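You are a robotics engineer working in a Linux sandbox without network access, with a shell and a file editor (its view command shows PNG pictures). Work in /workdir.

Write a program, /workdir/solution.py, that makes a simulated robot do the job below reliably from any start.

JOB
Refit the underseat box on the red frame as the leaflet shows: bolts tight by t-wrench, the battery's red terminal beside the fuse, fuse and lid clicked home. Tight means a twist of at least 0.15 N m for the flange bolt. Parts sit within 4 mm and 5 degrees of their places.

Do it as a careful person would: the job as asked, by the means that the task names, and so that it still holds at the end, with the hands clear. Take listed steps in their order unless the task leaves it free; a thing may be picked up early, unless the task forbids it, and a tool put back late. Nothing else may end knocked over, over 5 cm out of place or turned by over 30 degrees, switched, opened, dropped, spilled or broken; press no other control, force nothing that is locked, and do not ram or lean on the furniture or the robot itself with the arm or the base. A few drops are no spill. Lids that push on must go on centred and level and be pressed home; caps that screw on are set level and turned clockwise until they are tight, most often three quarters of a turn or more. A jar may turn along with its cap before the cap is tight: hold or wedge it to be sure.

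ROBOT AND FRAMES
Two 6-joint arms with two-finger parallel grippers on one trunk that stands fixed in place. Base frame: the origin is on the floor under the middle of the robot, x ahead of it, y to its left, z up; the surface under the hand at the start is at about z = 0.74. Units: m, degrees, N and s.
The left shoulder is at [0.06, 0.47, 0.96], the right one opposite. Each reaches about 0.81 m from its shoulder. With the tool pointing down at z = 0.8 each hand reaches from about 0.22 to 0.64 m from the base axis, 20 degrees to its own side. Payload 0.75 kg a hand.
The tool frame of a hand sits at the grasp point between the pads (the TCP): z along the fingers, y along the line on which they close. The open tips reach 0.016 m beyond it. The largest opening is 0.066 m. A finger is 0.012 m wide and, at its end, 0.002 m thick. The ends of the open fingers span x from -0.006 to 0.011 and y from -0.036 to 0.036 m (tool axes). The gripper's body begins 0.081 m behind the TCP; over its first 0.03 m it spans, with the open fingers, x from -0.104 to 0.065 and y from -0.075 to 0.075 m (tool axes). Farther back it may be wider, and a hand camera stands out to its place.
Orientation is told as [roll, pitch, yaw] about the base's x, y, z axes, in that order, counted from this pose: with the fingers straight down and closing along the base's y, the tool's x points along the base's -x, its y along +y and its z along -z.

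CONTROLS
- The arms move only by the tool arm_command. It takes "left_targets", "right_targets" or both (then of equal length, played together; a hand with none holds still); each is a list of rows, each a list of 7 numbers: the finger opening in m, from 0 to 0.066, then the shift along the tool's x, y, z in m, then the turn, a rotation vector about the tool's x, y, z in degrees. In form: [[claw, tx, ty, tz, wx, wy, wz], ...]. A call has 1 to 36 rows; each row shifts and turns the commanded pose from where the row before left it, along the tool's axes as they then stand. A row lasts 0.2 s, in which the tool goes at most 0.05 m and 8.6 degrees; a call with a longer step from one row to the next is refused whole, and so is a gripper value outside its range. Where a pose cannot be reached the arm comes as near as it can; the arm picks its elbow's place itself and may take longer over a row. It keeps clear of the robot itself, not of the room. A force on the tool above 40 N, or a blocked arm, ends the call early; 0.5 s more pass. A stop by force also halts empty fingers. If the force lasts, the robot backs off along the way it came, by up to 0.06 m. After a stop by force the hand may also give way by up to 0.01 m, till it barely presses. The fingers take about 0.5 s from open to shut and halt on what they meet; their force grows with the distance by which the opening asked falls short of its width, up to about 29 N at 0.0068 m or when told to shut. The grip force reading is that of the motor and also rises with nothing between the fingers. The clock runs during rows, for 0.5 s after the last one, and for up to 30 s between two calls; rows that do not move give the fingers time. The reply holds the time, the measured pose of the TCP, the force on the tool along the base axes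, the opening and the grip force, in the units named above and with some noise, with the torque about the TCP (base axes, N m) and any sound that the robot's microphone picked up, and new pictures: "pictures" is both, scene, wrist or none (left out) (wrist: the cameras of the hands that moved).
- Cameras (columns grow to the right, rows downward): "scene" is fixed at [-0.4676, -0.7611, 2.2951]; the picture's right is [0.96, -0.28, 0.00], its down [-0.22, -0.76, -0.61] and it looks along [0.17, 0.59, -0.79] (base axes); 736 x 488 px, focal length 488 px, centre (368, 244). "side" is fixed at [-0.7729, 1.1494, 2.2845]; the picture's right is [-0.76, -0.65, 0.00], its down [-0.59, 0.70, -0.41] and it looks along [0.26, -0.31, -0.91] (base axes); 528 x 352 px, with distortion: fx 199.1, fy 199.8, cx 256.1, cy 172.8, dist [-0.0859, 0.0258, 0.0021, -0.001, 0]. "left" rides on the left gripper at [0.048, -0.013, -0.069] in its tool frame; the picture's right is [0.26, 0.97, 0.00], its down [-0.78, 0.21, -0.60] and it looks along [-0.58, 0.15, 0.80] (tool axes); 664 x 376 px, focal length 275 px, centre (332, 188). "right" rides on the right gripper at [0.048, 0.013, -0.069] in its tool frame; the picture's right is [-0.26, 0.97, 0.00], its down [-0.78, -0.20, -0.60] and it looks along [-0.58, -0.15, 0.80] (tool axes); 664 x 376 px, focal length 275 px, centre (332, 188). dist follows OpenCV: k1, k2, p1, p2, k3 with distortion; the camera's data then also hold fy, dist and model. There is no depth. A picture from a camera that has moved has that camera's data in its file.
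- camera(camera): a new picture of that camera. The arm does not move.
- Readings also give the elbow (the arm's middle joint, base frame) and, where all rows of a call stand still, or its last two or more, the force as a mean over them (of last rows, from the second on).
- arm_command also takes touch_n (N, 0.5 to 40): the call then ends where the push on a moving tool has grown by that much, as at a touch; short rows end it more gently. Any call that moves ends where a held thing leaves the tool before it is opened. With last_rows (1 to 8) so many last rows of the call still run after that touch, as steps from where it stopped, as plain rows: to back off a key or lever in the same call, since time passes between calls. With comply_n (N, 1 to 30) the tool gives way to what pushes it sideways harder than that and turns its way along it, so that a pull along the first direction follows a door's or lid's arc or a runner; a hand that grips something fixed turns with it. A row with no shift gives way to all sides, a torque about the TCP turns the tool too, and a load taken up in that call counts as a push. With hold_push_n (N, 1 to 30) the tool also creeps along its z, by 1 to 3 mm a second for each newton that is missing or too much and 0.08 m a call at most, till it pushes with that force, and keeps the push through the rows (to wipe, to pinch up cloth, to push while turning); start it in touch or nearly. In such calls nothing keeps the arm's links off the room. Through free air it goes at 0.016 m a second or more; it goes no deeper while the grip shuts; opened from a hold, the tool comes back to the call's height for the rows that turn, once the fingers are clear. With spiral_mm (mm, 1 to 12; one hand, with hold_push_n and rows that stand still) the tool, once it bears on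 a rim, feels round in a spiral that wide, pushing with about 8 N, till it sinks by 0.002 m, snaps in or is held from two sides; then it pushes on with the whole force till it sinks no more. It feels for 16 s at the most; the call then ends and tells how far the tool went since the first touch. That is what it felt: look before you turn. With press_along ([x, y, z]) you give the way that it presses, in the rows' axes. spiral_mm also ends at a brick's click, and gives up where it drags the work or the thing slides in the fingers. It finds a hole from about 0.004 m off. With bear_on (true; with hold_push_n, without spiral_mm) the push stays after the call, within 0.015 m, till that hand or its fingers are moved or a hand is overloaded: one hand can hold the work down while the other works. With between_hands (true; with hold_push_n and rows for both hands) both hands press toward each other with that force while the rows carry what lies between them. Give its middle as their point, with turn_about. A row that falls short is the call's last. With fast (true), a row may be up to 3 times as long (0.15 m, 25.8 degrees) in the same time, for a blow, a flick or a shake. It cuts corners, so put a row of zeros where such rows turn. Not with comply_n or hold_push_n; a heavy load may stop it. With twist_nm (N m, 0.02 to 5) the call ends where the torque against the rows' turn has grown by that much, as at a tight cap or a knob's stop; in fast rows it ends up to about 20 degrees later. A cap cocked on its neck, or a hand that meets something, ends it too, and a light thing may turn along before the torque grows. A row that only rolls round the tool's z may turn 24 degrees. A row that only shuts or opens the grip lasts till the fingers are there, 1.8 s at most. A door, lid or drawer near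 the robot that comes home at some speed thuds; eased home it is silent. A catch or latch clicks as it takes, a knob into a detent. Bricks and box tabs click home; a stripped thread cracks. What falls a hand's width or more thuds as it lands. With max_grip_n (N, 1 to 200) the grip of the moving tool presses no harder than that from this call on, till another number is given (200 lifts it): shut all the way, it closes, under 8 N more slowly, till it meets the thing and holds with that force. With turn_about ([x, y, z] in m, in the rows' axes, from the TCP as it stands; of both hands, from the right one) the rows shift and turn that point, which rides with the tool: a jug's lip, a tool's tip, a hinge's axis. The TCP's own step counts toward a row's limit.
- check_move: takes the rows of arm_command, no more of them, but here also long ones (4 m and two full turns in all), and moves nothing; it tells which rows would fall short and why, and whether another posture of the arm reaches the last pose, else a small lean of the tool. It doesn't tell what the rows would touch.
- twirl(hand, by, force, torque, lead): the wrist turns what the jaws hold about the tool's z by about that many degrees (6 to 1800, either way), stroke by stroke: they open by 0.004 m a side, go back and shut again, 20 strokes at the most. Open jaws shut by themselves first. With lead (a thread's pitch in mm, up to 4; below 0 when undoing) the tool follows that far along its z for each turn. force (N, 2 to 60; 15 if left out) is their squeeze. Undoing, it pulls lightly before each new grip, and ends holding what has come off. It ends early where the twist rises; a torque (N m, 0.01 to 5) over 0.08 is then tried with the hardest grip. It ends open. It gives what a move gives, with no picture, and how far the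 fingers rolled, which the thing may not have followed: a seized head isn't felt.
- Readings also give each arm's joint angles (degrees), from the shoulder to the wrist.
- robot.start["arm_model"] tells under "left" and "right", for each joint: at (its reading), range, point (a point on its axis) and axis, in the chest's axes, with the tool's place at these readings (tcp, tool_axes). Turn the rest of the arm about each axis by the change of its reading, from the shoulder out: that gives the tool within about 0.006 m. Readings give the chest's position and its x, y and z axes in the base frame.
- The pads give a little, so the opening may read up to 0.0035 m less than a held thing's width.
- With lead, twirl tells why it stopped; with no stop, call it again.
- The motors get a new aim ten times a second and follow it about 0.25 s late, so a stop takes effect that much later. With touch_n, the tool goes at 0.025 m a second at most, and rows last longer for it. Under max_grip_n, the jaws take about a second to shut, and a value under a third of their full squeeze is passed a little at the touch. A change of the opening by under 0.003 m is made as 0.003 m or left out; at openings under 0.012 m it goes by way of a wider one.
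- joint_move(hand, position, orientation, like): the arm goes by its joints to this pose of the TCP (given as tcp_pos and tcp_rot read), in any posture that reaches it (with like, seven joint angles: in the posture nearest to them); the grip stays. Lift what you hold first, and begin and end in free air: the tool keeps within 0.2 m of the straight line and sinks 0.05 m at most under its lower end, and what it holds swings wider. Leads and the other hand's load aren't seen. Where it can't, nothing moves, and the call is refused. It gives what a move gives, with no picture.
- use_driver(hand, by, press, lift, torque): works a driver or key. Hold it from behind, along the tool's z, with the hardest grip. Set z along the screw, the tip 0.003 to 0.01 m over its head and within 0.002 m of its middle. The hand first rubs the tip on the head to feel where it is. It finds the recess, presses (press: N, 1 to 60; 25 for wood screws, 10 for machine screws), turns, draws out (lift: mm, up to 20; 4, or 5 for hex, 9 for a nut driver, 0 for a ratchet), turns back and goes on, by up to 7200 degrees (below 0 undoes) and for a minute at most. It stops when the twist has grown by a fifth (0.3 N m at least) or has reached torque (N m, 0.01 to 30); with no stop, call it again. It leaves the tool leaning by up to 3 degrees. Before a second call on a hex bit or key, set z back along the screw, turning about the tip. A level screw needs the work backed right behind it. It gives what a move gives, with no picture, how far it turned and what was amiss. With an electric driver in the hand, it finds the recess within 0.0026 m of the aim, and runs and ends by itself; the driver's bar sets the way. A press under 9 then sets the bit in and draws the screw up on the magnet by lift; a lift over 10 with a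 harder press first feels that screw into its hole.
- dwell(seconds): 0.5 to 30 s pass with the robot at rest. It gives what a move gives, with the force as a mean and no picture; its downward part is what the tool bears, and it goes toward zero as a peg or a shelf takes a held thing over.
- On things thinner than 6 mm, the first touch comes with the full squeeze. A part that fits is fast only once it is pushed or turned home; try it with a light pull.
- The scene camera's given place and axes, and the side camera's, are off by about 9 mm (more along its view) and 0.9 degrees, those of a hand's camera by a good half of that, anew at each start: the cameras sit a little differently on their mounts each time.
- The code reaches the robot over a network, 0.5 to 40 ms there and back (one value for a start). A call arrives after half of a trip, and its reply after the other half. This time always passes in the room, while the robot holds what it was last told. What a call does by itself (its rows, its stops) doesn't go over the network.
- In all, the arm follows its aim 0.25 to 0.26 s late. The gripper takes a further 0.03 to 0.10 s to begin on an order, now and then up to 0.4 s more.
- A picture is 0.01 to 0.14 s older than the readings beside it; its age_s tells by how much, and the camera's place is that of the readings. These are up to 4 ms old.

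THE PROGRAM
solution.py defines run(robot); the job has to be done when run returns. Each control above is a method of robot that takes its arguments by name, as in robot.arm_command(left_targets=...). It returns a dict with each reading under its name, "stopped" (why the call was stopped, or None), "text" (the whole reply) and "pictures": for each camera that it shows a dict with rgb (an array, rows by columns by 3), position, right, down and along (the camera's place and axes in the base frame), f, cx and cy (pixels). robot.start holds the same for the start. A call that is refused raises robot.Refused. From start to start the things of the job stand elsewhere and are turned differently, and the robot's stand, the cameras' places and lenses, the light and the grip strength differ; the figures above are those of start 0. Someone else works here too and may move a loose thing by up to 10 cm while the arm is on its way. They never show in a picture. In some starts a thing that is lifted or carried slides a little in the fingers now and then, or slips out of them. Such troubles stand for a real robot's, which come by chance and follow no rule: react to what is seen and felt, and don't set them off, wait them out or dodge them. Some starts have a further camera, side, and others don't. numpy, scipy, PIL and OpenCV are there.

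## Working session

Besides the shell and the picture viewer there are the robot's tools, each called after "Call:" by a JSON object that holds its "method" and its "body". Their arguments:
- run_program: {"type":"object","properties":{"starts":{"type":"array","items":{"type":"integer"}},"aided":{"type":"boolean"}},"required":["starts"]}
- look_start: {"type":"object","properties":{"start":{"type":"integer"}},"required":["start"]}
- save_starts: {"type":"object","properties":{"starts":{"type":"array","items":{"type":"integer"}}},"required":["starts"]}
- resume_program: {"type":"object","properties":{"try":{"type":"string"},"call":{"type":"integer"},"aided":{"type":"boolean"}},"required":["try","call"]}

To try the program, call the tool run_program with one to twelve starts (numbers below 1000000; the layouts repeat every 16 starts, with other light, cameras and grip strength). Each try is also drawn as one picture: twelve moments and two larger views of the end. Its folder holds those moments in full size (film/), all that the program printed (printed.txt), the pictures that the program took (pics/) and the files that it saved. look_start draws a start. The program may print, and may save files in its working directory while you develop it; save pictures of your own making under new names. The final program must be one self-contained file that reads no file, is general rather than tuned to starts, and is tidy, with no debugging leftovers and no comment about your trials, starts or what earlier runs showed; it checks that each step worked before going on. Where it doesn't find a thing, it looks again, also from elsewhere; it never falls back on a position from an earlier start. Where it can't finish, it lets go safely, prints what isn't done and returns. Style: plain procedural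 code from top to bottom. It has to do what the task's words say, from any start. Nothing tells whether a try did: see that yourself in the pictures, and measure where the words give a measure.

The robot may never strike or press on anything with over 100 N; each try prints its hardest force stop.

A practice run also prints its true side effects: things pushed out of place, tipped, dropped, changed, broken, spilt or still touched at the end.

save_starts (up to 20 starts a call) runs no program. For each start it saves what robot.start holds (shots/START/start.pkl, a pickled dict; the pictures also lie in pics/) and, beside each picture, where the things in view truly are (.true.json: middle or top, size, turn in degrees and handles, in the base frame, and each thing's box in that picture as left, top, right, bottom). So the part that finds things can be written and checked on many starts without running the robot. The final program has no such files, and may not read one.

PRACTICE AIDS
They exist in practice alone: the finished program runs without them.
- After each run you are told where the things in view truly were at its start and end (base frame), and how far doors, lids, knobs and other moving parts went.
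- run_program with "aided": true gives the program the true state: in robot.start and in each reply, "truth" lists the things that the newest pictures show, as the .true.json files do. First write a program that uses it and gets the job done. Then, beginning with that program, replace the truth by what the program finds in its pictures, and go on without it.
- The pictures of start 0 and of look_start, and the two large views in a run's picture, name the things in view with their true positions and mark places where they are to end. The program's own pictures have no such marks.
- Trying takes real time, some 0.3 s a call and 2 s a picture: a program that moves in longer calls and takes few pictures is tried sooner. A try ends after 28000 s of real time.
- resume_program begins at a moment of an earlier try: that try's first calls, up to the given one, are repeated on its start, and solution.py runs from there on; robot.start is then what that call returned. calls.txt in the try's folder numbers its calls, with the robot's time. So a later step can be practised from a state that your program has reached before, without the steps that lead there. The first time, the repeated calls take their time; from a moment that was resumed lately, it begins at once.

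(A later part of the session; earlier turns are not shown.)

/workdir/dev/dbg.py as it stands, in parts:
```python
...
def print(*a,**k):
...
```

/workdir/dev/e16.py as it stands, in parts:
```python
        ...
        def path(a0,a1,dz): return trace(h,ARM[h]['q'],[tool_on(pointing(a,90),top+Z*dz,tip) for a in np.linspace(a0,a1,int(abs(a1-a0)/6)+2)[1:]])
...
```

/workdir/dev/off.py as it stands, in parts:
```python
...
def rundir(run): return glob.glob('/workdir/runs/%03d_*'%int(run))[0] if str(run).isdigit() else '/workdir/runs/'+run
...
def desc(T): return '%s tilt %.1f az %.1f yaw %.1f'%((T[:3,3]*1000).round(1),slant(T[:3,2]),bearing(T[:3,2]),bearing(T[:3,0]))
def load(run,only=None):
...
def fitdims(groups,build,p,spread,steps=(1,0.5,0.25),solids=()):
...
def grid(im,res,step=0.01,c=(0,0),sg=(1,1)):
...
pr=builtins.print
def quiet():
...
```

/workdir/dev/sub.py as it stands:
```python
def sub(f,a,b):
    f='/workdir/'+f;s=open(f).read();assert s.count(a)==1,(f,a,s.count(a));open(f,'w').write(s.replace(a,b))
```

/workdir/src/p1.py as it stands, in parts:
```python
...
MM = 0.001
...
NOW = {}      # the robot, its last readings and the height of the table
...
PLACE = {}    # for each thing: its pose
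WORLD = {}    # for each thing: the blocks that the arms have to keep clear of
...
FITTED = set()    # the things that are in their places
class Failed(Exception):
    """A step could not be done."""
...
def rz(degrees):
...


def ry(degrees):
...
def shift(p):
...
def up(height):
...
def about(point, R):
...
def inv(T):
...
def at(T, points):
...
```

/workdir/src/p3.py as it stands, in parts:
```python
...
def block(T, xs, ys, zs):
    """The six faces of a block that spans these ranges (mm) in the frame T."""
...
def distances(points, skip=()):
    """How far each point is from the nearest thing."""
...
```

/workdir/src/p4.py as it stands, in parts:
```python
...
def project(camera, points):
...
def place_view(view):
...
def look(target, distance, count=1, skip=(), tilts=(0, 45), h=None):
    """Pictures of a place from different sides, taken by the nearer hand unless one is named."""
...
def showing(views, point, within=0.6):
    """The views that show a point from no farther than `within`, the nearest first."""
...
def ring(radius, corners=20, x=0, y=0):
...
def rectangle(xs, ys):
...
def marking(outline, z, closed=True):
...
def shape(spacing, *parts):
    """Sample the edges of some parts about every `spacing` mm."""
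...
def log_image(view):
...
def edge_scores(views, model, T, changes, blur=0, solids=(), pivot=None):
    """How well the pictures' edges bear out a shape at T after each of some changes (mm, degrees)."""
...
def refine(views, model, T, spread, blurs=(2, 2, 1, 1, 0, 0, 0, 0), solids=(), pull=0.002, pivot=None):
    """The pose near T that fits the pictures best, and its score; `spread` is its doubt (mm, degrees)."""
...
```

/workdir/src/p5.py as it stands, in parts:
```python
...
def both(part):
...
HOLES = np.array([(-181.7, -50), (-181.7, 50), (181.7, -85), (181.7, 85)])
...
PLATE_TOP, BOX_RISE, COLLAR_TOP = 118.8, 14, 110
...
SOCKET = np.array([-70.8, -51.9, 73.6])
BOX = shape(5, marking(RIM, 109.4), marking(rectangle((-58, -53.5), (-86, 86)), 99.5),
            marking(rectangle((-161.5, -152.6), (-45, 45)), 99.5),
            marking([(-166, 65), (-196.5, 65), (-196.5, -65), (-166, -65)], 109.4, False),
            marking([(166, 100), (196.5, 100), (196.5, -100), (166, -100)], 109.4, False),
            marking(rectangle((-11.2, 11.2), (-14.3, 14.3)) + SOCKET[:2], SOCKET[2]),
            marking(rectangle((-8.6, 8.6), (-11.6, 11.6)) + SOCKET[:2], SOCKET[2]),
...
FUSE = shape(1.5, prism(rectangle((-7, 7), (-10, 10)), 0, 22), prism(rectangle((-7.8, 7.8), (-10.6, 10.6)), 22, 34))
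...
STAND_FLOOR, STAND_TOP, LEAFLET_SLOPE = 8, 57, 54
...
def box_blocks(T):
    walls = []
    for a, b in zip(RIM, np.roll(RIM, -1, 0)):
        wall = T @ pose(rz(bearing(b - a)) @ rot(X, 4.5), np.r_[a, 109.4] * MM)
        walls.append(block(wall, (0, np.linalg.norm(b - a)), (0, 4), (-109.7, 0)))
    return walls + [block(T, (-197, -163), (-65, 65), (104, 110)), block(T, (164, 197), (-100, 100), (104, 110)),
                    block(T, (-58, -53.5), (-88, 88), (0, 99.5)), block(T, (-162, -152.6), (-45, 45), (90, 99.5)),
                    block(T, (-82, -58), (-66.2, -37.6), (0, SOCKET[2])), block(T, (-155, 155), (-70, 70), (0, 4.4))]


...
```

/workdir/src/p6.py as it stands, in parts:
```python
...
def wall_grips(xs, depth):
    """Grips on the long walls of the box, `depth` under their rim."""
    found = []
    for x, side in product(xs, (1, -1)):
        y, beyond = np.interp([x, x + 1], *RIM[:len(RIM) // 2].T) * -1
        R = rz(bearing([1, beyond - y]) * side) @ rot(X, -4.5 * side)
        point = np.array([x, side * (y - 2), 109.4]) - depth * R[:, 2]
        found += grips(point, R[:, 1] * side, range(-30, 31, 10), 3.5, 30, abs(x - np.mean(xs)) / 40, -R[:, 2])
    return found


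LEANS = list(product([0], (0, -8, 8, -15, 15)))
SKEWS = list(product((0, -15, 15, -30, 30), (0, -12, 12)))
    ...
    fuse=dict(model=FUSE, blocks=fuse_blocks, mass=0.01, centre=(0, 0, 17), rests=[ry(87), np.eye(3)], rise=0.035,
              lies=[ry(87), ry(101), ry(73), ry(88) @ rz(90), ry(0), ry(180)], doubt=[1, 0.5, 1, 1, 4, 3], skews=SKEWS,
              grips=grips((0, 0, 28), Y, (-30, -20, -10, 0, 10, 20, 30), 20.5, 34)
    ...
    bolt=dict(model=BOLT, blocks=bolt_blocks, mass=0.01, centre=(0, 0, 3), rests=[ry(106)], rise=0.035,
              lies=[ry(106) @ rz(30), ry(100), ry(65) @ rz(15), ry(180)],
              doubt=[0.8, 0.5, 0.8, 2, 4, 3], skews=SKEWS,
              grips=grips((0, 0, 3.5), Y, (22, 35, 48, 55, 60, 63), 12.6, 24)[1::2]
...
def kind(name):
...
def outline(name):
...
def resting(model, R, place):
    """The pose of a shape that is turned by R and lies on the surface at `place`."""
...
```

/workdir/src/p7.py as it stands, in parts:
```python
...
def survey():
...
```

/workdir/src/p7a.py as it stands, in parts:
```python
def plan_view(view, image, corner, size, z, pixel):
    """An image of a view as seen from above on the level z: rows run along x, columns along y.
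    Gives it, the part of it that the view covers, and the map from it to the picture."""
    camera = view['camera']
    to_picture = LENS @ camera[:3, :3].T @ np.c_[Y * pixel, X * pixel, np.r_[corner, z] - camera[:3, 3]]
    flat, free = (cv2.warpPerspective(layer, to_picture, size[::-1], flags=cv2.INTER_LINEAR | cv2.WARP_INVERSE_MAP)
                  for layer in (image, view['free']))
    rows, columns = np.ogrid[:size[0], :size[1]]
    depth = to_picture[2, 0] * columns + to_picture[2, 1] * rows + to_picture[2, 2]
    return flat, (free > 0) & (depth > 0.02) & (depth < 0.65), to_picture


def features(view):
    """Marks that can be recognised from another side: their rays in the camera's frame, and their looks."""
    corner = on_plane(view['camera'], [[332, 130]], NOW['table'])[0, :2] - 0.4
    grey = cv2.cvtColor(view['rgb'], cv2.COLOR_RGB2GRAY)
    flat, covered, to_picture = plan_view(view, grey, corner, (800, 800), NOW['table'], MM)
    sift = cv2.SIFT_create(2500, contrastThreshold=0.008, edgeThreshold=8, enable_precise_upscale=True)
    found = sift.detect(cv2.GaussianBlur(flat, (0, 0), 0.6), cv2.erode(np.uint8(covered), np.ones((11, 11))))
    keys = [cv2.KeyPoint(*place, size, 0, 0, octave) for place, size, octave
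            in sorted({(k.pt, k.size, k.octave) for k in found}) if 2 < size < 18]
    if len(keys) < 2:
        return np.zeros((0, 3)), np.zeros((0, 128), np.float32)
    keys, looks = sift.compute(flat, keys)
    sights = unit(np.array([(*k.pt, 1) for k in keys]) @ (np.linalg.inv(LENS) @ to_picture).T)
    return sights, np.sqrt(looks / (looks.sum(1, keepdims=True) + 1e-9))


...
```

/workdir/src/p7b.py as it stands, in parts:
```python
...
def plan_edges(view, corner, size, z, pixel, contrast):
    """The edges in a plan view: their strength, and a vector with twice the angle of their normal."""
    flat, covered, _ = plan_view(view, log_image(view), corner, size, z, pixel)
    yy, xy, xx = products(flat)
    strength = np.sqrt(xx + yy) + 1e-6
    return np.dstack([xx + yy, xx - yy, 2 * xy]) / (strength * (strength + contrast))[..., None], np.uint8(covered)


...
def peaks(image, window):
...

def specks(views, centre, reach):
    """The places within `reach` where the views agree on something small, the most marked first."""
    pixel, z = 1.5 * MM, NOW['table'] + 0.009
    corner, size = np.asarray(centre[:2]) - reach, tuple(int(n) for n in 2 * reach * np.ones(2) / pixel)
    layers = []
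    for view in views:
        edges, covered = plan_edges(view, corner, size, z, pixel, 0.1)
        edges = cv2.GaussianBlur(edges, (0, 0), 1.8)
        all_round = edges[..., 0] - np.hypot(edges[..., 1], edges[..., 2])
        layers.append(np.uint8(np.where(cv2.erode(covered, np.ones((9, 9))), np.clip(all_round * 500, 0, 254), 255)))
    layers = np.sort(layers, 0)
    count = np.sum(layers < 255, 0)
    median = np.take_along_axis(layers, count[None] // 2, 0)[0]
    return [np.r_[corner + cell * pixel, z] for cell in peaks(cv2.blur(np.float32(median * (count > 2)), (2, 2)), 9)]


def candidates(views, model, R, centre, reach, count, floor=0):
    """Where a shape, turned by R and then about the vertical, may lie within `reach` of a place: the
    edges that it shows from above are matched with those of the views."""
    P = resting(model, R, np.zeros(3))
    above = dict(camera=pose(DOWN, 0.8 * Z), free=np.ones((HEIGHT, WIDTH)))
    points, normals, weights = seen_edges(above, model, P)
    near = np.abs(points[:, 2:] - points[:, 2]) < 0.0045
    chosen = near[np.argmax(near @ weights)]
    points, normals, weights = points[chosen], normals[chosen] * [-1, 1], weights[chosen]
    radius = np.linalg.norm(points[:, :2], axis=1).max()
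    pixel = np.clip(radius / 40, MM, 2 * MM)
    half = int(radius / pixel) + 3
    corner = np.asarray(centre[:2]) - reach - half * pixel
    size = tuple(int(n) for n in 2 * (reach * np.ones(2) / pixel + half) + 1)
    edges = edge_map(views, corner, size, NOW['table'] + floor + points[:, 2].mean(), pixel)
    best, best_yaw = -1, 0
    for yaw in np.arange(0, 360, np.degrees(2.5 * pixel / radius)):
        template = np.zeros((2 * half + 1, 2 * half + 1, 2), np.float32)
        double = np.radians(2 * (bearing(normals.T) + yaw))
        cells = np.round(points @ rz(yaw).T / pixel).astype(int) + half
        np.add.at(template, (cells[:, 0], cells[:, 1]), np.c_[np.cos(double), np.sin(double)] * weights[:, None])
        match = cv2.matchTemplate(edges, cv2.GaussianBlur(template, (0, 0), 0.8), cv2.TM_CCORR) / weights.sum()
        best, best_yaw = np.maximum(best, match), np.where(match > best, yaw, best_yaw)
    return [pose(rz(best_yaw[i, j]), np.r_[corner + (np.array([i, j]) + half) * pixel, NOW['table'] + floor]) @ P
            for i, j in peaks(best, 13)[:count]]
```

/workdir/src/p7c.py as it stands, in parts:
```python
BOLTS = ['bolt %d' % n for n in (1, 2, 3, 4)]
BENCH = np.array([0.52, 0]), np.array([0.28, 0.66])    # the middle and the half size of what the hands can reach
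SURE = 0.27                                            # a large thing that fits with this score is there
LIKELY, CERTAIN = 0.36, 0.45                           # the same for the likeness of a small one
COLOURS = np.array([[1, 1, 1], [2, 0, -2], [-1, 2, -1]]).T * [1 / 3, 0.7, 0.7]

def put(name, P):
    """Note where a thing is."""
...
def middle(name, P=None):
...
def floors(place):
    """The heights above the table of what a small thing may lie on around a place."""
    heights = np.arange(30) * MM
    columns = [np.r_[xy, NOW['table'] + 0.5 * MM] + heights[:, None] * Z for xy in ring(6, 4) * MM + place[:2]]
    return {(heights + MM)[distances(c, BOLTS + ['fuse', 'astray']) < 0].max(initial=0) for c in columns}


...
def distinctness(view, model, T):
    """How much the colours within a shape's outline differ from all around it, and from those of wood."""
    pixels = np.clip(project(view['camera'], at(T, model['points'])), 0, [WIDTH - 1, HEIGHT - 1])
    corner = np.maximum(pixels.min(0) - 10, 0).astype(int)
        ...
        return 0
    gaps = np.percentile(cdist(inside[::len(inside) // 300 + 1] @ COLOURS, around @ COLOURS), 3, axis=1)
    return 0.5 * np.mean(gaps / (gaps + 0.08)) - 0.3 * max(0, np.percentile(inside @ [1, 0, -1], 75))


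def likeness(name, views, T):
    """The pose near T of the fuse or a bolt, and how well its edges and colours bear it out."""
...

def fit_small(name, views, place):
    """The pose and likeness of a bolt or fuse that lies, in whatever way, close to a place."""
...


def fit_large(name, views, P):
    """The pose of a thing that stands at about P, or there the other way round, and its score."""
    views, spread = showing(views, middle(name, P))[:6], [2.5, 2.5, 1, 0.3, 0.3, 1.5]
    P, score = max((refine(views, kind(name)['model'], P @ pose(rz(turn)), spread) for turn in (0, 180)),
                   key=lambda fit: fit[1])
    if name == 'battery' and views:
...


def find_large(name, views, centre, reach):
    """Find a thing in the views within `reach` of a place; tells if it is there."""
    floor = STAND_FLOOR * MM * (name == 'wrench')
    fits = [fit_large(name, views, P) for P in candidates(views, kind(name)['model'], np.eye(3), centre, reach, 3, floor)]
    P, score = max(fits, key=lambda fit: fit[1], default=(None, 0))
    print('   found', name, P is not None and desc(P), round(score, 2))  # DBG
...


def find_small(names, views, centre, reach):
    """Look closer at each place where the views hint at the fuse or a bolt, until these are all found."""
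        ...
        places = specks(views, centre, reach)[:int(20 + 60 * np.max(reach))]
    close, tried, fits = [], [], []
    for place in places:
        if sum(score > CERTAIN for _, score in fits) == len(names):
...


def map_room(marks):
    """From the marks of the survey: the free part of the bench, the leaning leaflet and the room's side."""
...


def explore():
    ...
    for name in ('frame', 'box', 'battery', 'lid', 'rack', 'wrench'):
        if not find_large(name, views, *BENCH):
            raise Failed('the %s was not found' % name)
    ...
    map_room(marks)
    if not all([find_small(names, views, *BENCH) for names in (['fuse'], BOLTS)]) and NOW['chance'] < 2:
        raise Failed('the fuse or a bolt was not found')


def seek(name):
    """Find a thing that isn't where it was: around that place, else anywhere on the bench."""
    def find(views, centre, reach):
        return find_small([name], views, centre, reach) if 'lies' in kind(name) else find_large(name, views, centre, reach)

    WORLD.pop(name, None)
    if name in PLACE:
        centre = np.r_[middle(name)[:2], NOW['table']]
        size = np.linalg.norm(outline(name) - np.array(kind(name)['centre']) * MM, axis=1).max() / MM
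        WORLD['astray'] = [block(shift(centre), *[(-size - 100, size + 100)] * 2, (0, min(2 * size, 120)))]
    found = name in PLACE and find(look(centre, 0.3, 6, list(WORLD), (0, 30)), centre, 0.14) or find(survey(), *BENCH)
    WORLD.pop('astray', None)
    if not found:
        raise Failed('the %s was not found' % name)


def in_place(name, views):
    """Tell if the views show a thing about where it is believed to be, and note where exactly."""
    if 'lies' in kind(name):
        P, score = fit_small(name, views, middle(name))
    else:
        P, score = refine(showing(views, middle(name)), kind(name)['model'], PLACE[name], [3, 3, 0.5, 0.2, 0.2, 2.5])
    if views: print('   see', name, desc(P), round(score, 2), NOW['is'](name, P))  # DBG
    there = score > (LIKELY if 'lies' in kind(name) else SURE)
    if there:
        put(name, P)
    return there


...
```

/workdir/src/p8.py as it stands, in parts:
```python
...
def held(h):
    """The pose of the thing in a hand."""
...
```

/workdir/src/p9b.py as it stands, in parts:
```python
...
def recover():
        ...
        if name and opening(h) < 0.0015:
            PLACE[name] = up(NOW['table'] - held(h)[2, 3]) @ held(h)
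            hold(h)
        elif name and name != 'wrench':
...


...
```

View /workdir/tmp/a.png

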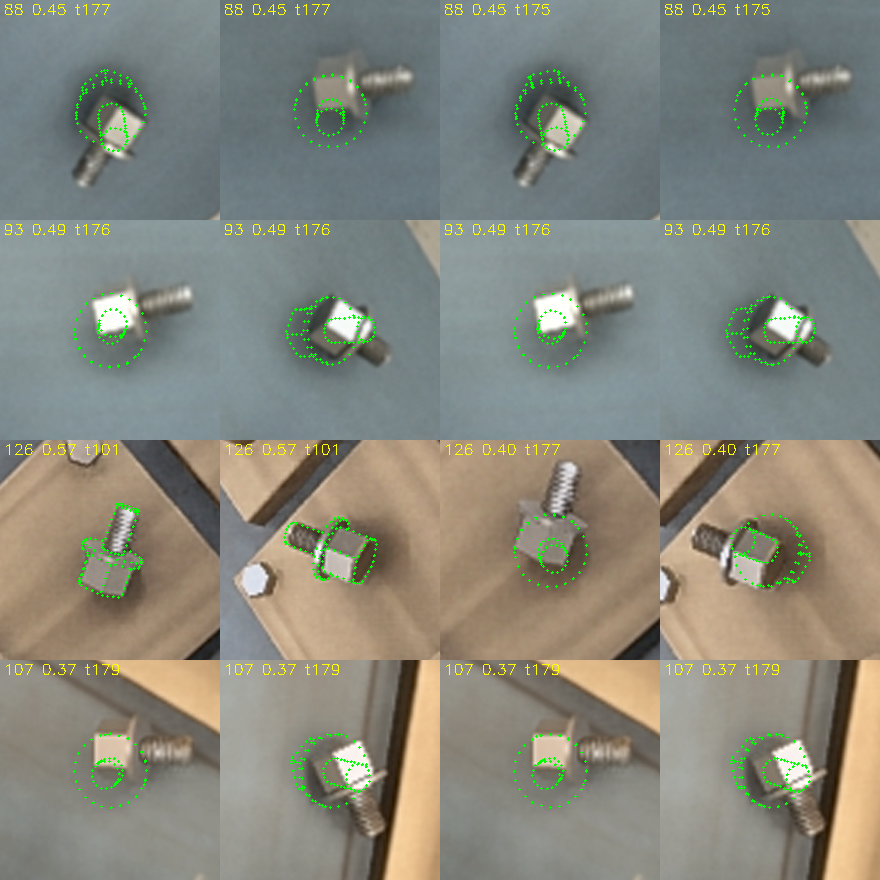

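```bash
cd /workdir; export OMP_NUM_THREADS=1; cat > tmp/ed.py <<'E'
exec(open('/workdir/dev/sub.py').read())
sub('src/p7b.py','''def specks(views, centre, reach):
    """The places within `reach` where the views agree on something small, the most marked first."""
    pixel, z = 1.5 * MM, NOW['table'] + 0.009
    corner, size = np.asarray(centre[:2]) - reach, tuple(int(n) for n in 2 * reach * np.ones(2) / pixel)
    layers = []
    for view in views:
        edges, covered = plan_edges(view, corner, size, z, pixel, 0.1)
        edges = cv2.GaussianBlur(edges, (0, 0), 1.8)
        all_round = edges[..., 0] - np.hypot(edges[..., 1], edges[..., 2])
        layers.append(np.uint8(np.where(cv2.erode(covered, np.ones((9, 9))), np.clip(all_round * 500, 0, 254), 255)))
    layers = np.sort(layers, 0)
    count = np.sum(layers < 255, 0)
    median = np.take_along_axis(layers, count[None] // 2, 0)[0]
    return [np.r_[corner + cell * pixel, z] for cell in peaks(cv2.blur(np.float32(median * (count > 2)), (2, 2)), 9)]
''','''def yellowness(colours):
    return np.minimum(colours[..., 0], colours[..., 1]) - colours[..., 2]


def specks(name, views, centre, reach, z):
    """The places on the level z where the views agree on something yellow like the fuse, or with edges all
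    round like a bolt, and how marked each of them is."""
    pixel = 1.5 * MM
    corner, size = np.asarray(centre[:2]) - reach, tuple(int(n) for n in 2 * reach * np.ones(2) / pixel)
    layers = []
    for view in views:
        if name == 'fuse':
            flat, covered, _ = plan_view(view, log_image(view), corner, size, z, pixel)
            marked = 150 * cv2.GaussianBlur(yellowness(flat), (0, 0), 4)
        else:
            edges, covered = plan_edges(view, corner, size, z, pixel, 0.1)
            edges = cv2.GaussianBlur(edges, (0, 0), 1.8)
            marked = 500 * (edges[..., 0] - np.hypot(edges[..., 1], edges[..., 2]))
        layers.append(np.uint8(np.where(cv2.erode(covered, np.ones((9, 9))), np.clip(marked, 0, 254), 255)))
    layers = np.sort(layers, 0)
    count = np.sum(layers < 255, 0)
    median = cv2.blur(np.float32(np.take_along_axis(layers, count[None] // 2, 0)[0] * (count > 2)), (3, 3))
    return [(median[i, j], np.r_[corner + np.array([i, j]) * pixel, z]) for i, j in peaks(median, 9)[:200]]
''')
sub('src/p7b.py',"    return np.dstack([xx + yy, xx - yy, 2 * xy]) / (strength * (strength + contrast))[..., None], np.uint8(covered)","    return np.dstack([xx + yy, xx - yy, 2 * xy]) / (strength * (strength + contrast))[..., None], covered")
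sub('src/p7a.py',"    return flat, (free > 0) & (depth > 0.02) & (depth < 0.65), to_picture","    return flat, np.uint8((free > 0) & (depth > 0.02) & (depth < 0.65)), to_picture")
sub('src/p7a.py',"cv2.erode(np.uint8(covered), np.ones((11, 11)))","cv2.erode(covered, np.ones((11, 11)))")
sub('src/p7c.py','''    """The heights above the table of what a small thing may lie on around a place."""
    heights = np.arange(30) * MM
    columns = [np.r_[xy, NOW['table'] + 0.5 * MM] + heights[:, None] * Z for xy in ring(6, 4) * MM + place[:2]]
    return {(heights + MM)[distances(c, BOLTS + ['fuse', 'astray']) < 0].max(initial=0) for c in columns}
''','''    """The heights of what a small thing at about a place may lie on."""
    heights = place[2] + np.arange(-24, 16, 0.5) * MM
    columns = [np.r_[xy, 0] + heights[:, None] * Z for xy in ring(6, 4) * MM + place[:2]]
    solid = [heights[distances(column, BOLTS + ['fuse', 'astray']) < 0] for column in columns]
    return {inside[-1] for inside in solid if len(inside)}


def levels(name):
    """The heights above the table on which a thing may lie, once it has been carried about."""
    if name == 'box':
        return np.array([0, BOX_RISE, 45, 80, PLATE_TOP]) * MM
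    in_box = [4.4, COLLAR_TOP] + ([] if 'lies' in kind(name) else [34, 99.5])
    return np.array([0] + [BOX_RISE + z for z in in_box if 'box' in FITTED]) * MM
''')
sub('src/p7c.py','''    """How much the colours within a shape's outline differ from all around it, and from those of wood."""''','''    """How much the colours within a shape's outline differ from all around it, and suit the thing: the fuse
    is yellow, and a bolt is not brown."""''')
sub('src/p7c.py','''    return 0.5 * np.mean(gaps / (gaps + 0.08)) - 0.3 * max(0, np.percentile(inside @ [1, 0, -1], 75))''','''    alien = 1.2 - 2 * np.percentile(yellowness(inside), 75) if model is FUSE else np.percentile(inside @ [1, 0, -1], 75)
    return 0.5 * np.mean(gaps / (gaps + 0.08)) - 0.3 * max(0, alien)''')
sub('src/p7c.py','''    found = []
    for R, floor in product(K['lies'], floors(place)):
        for yaw in range(0, 360 if abs(R[2, 2]) < 0.9 else 180, 18):
            T = resting(K['model'], rz(yaw) @ R, np.r_[place[:2], NOW['table'] + floor])
            scores = edge_scores(views, K['model'], T, grid, 1.3)[0]
            found.append((scores.max(), shift(grid[scores.argmax(), :3] * MM) @ T))
    found.sort(key=lambda fit: -fit[0])
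    P, score = max((likeness(name, views, T) for _, T in found[:8]), key=lambda fit: fit[1])
''','''    fits = [(shift(place), 0)]
    for R in K['lies']:
        found = []
        for floor, yaw in product(floors(place), range(0, 360 if abs(R[2, 2]) < 0.9 else 180, 18)):
            T = resting(K['model'], rz(yaw) @ R, np.r_[place[:2], floor])
            scores = edge_scores(views, K['model'], T, grid, 1.3)[0]
            found.append((scores.max(), shift(grid[scores.argmax(), :3] * MM) @ T))
        fits += [likeness(name, views, T) for _, T in sorted(found, key=lambda fit: -fit[0])[:3]]
    P, score = max(fits, key=lambda fit: fit[1])
''')
sub('src/p6.py' if 'ry(101)' in open('/workdir/src/p6.py').read() else 'src/p5.py',"""              lies=[ry(87), ry(101), ry(73), ry(88) @ rz(90), ry(0), ry(180)], doubt=[1, 0.5, 1, 1, 4, 3], skews=SKEWS,""",
"""              lies=[ry(87), ry(101), ry(73), ry(93) @ rz(18), ry(93) @ rz(-18), ry(88) @ rz(90), ry(0), ry(180)],
              doubt=[1, 0.5, 1, 1, 4, 3], skews=SKEWS,""")
sub('src/p6.py' if 'ry(101)' in open('/workdir/src/p6.py').read() else 'src/p5.py',"lies=[ry(106) @ rz(30), ry(100), ry(65) @ rz(15), ry(180)],","lies=[ry(106) @ rz(30), ry(100), ry(65) @ rz(15), ry(52), ry(180)],")
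E
python tmp/ed.py; python tmp/h7.py 0 > tmp/o0.txt & python tmp/h7.py 1 > tmp/o1.txt; wait; cat tmp/o0.txt tmp/o1.txt
```

```text
low 74 060_start11 289 bolt 1 [-0.3  0.4 -0.4] tilt 66/60 sc 0.43 far 6 [0.15, 0.15]
low 82 060_start13 324 bolt 1 [-2.  -0.4  0.7] tilt 105/106 sc 0.45 far 4 [0.19, 0.21]
b 53 [0.43 0.49 0.53 0.56 0.81]
f 11 [0.78 0.79 0.82 0.84 0.94]
cpu each 0.9
BAD 77 060_start11 439 bolt 1 [-0.8  8.2  1.9] tilt 176/60 sc 0.46 far 7 [0.15, 0.15]
low 83 060_start13 332 bolt 1 [-1.2 -0.4 -0.9] tilt 103/106 sc 0.44 far 5 [0.16, 0.16]
b 50 [0.44 0.5  0.54 0.56 0.78]
f 13 [0.76 0.77 0.82 0.88 0.94]
cpu each 0.8
```

```bash
cd /workdir; export OMP_NUM_THREADS=1; cat > tmp/ed.py <<'E'
exec(open('/workdir/dev/sub.py').read())
sub('src/p7c.py','''def fit_small(name, views, place):''','''def ruled_out(name, P):
    """A small thing cannot be inside another, nor where the fingers keep missing it; and a collar of the box
    only looks like a bolt on its head."""
    centre = middle(name, P)
    collar = cdist(at(inv(PLACE['box']), [centre])[:, :2], HOLES * MM).min() < 0.005 and P[2, 2] < -0.9
    misses = sum(np.linalg.norm(centre - other) < 0.008 for other in NOW['missed'])
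    return collar or misses > 2 or distances(centre[None], ('table', 'astray', name))[0] < 0.002


def fit_small(name, views, place):''')
sub('src/p7c.py','''    fits = [(shift(place), 0)]
''','''    fits = []
''')
sub('src/p7c.py','''    P, score = max(fits, key=lambda fit: fit[1])
    centre = middle(name, P)
    misses = sum(np.linalg.norm(centre - other) < 0.008 for other in NOW['missed'])
    taken = distances(centre[None], ('table', 'astray', name))[0] < 0.002
    return P, 0 if taken or misses > 2 else score
''','''    return max((fit for fit in fits if not ruled_out(name, fit[0])), key=lambda fit: fit[1], default=(shift(place), 0))
''')
sub('src/p7c.py','''def fit_large(name, views, P):
    """The pose of a thing that stands at about P, or there the other way round, and its score."""
    views, spread = showing(views, middle(name, P))[:6], [2.5, 2.5, 1, 0.3, 0.3, 1.5]
''','''def fit_large(name, views, P):
    """The pose of a thing that stands at about P, or there the other way round, and its score."""
    views = showing(views, middle(name, P))[:6]
    spread = [2.5, 2.5, 1, 0.3, 0.3, 1.5] if P[2, 3] < NOW['table'] + 0.01 else [4, 4, 7, 4, 4, 2.5]
''')
sub('src/p7c.py','''def find_large(name, views, centre, reach):
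    """Find a thing in the views within `reach` of a place; tells if it is there."""
    floor = STAND_FLOOR * MM * (name == 'wrench')
    fits = [fit_large(name, views, P) for P in candidates(views, kind(name)['model'], np.eye(3), centre, reach, 3, floor)]
''','''def find_large(name, views, centre, reach, heights):
    """Find a thing in the views, within `reach` of a place and at one of some heights above the table."""
    fits = [fit_large(name, views, P) for floor in heights
            for P in candidates(views, kind(name)['model'], centre, reach, floor)]
''')
sub('src/p7b.py','''def candidates(views, model, R, centre, reach, count, floor=0):
    """Where a shape, turned by R and then about the vertical, may lie within `reach` of a place: the
    edges that it shows from above are matched with those of the views."""
    P = resting(model, R, np.zeros(3))
''','''def candidates(views, model, centre, reach, floor):
    """Where a shape may stand on a floor within `reach` of a place: the edges that it shows from above are
    matched with those of the views."""
    P = resting(model, np.eye(3), np.zeros(3))
''')
sub('src/p7b.py',"peaks(best, 13)[:count]]","peaks(best, 13)[:3]]")
s=open('/workdir/src/p7c.py').read()
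a=s.index('def find_small(');b=s.index('def map_room')
s=s[:a]+'''def find_small(names, views, centre, reach, heights):
    """Look closer at each place where the views hint at the fuse or a bolt, until these are all found."""
    hints = [(mark, place) for floor in heights
             for mark, place in specks(names[0], views, centre, reach, NOW['table'] + floor + 0.009)
             if any(abs(place[2] - z - 0.005) < 0.011 for z in floors(place))
             and distances(place + np.outer([0, 0.02], Z), ('table', 'rack', 'astray')).min() > 0.003]
    likely, certain = kind(names[0])['scores']
    close, tried, fits = [], [], []
    for _, place in sorted(hints, key=lambda hint: -hint[0]):
        if sum(score > certain for _, score in fits) == len(names) or len(tried) > 12 + 25 * np.max(reach):
            break
        if any(np.linalg.norm(place - other) < 0.007 for other in tried):
            continue
        tried.append(place)
        if len(showing(close, place, 0.26)) < 2:
            close = close[-20:] + look(place, 0.19, 2, ('astray',), (0, 35))
        P, score = fit_small(names[0], close, place)
        print('   speck', names[0], (place * 1000).round(), desc(P), round(score, 2), NOW['is'](names[0], P))  # DBG
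        same = [fit for fit in fits if np.linalg.norm(middle(names[0], fit[0]) - middle(names[0], P)) < 0.011]
        if score > max([likely] + [fit[1] for fit in same]):
            fits = [fit for fit in fits if not any(fit is other for other in same)] + [(P, score)]
    for name, (P, _) in zip(names, sorted(fits, key=lambda fit: -fit[1])):
        put(name, P)
    return len(fits) >= len(names)


'''+s[b:]
open('/workdir/src/p7c.py','w').write(s)
sub('src/p7c.py',"""SURE = 0.27                                            # a large thing that fits with this score is there
LIKELY, CERTAIN = 0.36, 0.45                           # the same for the likeness of a small one
""","""SURE = 0.27                                            # a large thing that fits with this score is there
""")
sub('src/p7c.py',"        if not find_large(name, views, *BENCH):","        if not find_large(name, views, *BENCH, [STAND_FLOOR * MM * (name == 'wrench')]):")
sub('src/p7c.py',"find_small(names, views, *BENCH) for names","find_small(names, views, *BENCH, [0]) for names")
sub('src/p7c.py',"    there = score > (LIKELY if 'lies' in kind(name) else SURE)","    there = score > kind(name).get('scores', [SURE])[0]")
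f='src/p6.py' if 'ry(101)' in open('/workdir/src/p6.py').read() else 'src/p5.py'
sub(f,"              doubt=[1, 0.5, 1, 1, 4, 3], skews=SKEWS,","              scores=(0.5, 0.6), doubt=[1, 0.5, 1, 1, 4, 3], skews=SKEWS,")
sub(f,"              doubt=[0.8, 0.5, 0.8, 2, 4, 3], skews=SKEWS,","              scores=(0.36, 0.45), doubt=[0.8, 0.5, 0.8, 2, 4, 3], skews=SKEWS,")
s=open('/workdir/src/p7c.py').read()
a=s.index('def seek(');b=s.index('def in_place')
s=s[:a]+'''def seek(name):
    """Find a thing that isn't where it was: around that place, else anywhere on the bench or in the box."""
    def find(views, centre, reach):
        if 'lies' in kind(name):
            return find_small([name], views, centre, reach, levels(name))
        return find_large(name, views, centre, reach, levels(name))

    WORLD.pop(name, None)
    found = False
    if name in PLACE:
        last = middle(name)
        size = np.linalg.norm(outline(name) - np.array(kind(name)['centre']) * MM, axis=1).max() / MM
        below = last - np.outer(np.arange(0, 0.6, 0.005), Z)
        centre = below[np.argmax(distances(below) < 0.01)]
        top = (centre[2] - NOW['table']) / MM + min(2 * size, 120)
        WORLD['astray'] = [block(shift(np.r_[centre[:2], NOW['table']]), *[(-size - 100, size + 100)] * 2, (0, top))]
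        found = find(look(centre, 0.3, 6, list(WORLD), (0, 30)), centre, 0.14)
    if not found and 'box' in FITTED:
        views = [view for x in (-110, 0, 100) for view in
                 look(at(PLACE['box'], np.array([x, 0, 5]) * MM), 0.28, 3, ('astray',), (0, 20))]
        found = find(views, middle('box'), 0.2)
    found = found or find(survey(), *BENCH)
    WORLD.pop('astray', None)
    if not found:
        raise Failed('the %s was not found' % name)


'''+s[b:]
open('/workdir/src/p7c.py','w').write(s)
sub('src/p9b.py',"""            PLACE[name] = up(NOW['table'] - held(h)[2, 3]) @ held(h)
""","""            PLACE[name] = held(h)
""")
sub('src/p5.py',"""block(T, (-82, -58), (-66.2, -37.6), (0, SOCKET[2])), block(T, (-155, 155), (-70, 70), (0, 4.4))]""",
"""block(T, (-82, -58), (-66.2, -37.6), (0, SOCKET[2])), block(T, (-155, -30), (-72, 72), (0, 4.4)),
                    block(T, (-30, 155), (-92, 92), (0, 4.4))] + both(
        lambda s: block(T @ shift(np.array([22.3 * s - 111.9, 0, 0]) * MM), (-1.3, 1.3), (-60, 60), (0, 34)))""")
E
python tmp/ed.py; grep -n "LIKELY\|CERTAIN" src/*.py; cat > tmp/h9.py <<'E'
# rank of the true things among the hints of the survey
import sys;sys.path.insert(0,'/workdir/dev')
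from off import *
quiet()
for run in sys.argv[1].split(','):
    V,L=load(run,lambda v:v['call']<100);ck=pickle.load(open(rundir(run)+'/ck_01.pkl','rb'));WORLD.clear();WORLD.update(ck['world']);PLACE.update(ck['place'])
    T={}
    for v in V[:60]:
        for t in v['truth'] or []:
            if t['name'] in('fuse block','flange bolt'): T[tuple(t['centre'])]=t['name'][:2]
    for n in BOLTS+['fuse']: WORLD.pop(n,None)
    V=[v for v in V[:40] if 'rgb' in v];k=next(i for i in range(21,41) if i==len(V) or V[i]['hand']!=V[i-1]['hand'] or i==40);V=[place_view(v) for v in V[:k]]
    out=[]
    for name,key in(('fuse','fu'),('bolt 1','fl')):
        t0=time.process_time()
        hints=[(m,p) for m,p in specks(name,V,*BENCH,NOW['table']+0.009) if any(abs(p[2]-z-0.005)<0.011 for z in floors(p)) and distances(p+np.outer([0,0.02],Z),('table','rack','astray')).min()>0.003]
        r=[next(((i,int(m)) for i,(m,p) in enumerate(hints) if np.linalg.norm((p-c)[:2])<0.012),None) for c,n in T.items() if n==key]
        out.append((r,[int(m) for m,p in hints[:3]],round(time.process_time()-t0,1)))
    pr(run,*out)
E
python tmp/h9.py 060_start1,060_start2,060_start4,060_start5,060_start6,059_start7 > tmp/o0.txt & python tmp/h9.py 060_start10,060_start11,060_start13,059_start8,059_start9,052_start3 > tmp/o1.txt; wait; cat tmp/o0.txt tmp/o1.txt
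```

```text
060_start1 ([(0, 208)], [208, 208, 42], 0.6) ([(8, 177), (1, 222), (2, 207), (0, 232)], [232, 222, 207], 1.0)
060_start2 ([(0, 75)], [75, 49, 47], 0.6) ([(2, 190), (1, 194), (4, 176), (0, 208)], [208, 194, 190], 0.8)
060_start4 ([(0, 130)], [130], 0.6) ([(2, 190), (8, 171), (0, 202), (3, 189)], [202, 192, 190], 0.9)
060_start5 ([(0, 124)], [124], 0.5) ([(2, 184), (1, 201), (0, 207), (3, 177)], [207, 201, 184], 0.7)
060_start6 ([(0, 115)], [115, 115, 52], 0.5) ([(2, 175), (0, 220), (7, 153), (5, 160)], [220, 178, 175], 1.0)
059_start7 ([(0, 149)], [149, 34], 0.5) ([(1, 206), (6, 186), (0, 222), (2, 201)], [222, 206, 201], 0.8)
060_start10 ([(0, 120)], [120], 0.6) ([(6, 167), (1, 206), (3, 176), (2, 191)], [214, 206, 191], 1.0)
060_start11 ([(0, 93)], [93, 34, 34], 0.5) ([(3, 175), (0, 222), (5, 169), (6, 166)], [222, 222, 199], 0.8)
060_start13 ([None, None], [], 0.6) ([(2, 192), (6, 181), (4, 188), (10, 172)], [210, 194, 192], 0.8)
059_start8 ([(0, 110)], [110, 37, 37], 0.5) ([(4, 198), (3, 206), (0, 242), (1, 228)], [242, 228, 216], 0.8)
059_start9 ([(0, 120)], [120, 43, 43], 0.5) ([(4, 183), (1, 207), (0, 210), (5, 177)], [210, 207, 195], 0.8)
052_start3 ([(0, 132)], [132], 0.5) ([(0, 193), (2, 179), (1, 184), (8, 166)], [193, 184, 179], 0.8)
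```

```bash
cd /workdir; export OMP_NUM_THREADS=1; cat > tmp/ed.py <<'E'
exec(open('/workdir/dev/sub.py').read())
sub('src/p7c.py',"distances(place + np.outer([0, 0.02], Z), ('table', 'rack', 'astray')).min() > 0.003]","distances(place + np.outer([0.008, 0.02], Z), ('table', 'rack', 'astray')).min() > 0.003]")
sub('src/p7b.py',"peaks(median, 9)[:200]]","peaks(median, 9)[:500]]")
E
python tmp/ed.py; sed -i 's/\[0,0.02\]/[0.008,0.02]/' tmp/h9.py; python tmp/h9.py 060_start13,060_start2,060_start4 > tmp/o0.txt &
cat > tmp/h10.py <<'E'
# in-hand box: own camera with the label in the model
import sys;sys.path.insert(0,'/workdir/dev')
from off import *
quiet()
D=pickle.load(open('/workdir/tmp/heldbox.pkl','rb'))
V,L=load('060_start5',lambda v:v['call'] in(119,121))
ck=pickle.load(open(rundir('060_start5')+'/ck_01.pkl','rb'))
S=[v for v in V if 'rgb' in v]
P=refine(S,BOX,ck['place']['box'],[3,3,1,.3,.3,1])[0]
def build(x0,x1,y0,y1,z): return shape(2,marking(rectangle((x0,x1),(y0,y1)),z))
fitdims([[S,P]],build,dict(x0=19,x1=84.5,y0=-8.8,y1=8.8,z=4.4),[0,0,0,0,0,0])
import builtins
for run,calls in(('060_start5',(119,121)),('060_start11',None),('060_start2',None),('060_start10',None),('060_start6',None),('060_start13',None)):
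    t=[l for l in open(rundir(run)+'/debug.txt')]
    V,L=load(run,lambda v:100<v['call']<170);ck=pickle.load(open(rundir(run)+'/ck_01.pkl','rb'));P=ck['place']['box']
    S=[v for v in V if 'rgb' in v and v['gap']>0.06];c=middle('box',P)
    S=[v for v in S if np.linalg.norm(project(v['camera'],c)-[324,130])<15][:2]
    if not S: continue
    P=refine(S,BOX,P,[3,3,1,.3,.3,1])[0]
    T,sc=refine(S,build(19,84.5,-8.8,8.8,4.4),P,[3,3,1,0,0,0])
    pr(run,len(S),desc(inv(P)@T),round(sc,2))
E
python tmp/h10.py; wait; cat tmp/o0.txt
```

```text
060_start5 2 [-0.2  1.  -0.5] tilt 0.0 az 68.7 yaw -0.0 0.54
060_start11 2 [0.7 1.2 0.1] tilt 0.0 az -111.2 yaw 0.0 0.51
060_start2 2 [ 0.8 -0.6  0.2] tilt 0.0 az 92.5 yaw -0.0 0.59
060_start10 2 [ 0.6  0.4 -0.2] tilt 0.0 az -22.5 yaw 0.0 0.56
060_start6 2 [ 0.7  0.8 -0.6] tilt 0.0 az 18.7 yaw -0.0 0.58
060_start13 2 [ 1.9 -0.   0.4] tilt 0.0 az -77.7 yaw 0.0 0.53
060_start13 ([(0, 144), None], [144, 144, 46], 0.7) ([(2, 192), (7, 181), (4, 188), (12, 172)], [210, 194, 192], 1.1)
060_start2 ([(0, 75)], [75, 49, 48], 0.6) ([(2, 190), (1, 194), (4, 176), (0, 208)], [208, 194, 190], 0.9)
060_start4 ([(0, 130)], [130, 47, 47], 0.6) ([(2, 190), (9, 171), (0, 202), (3, 189)], [202, 192, 190], 1.0)
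```

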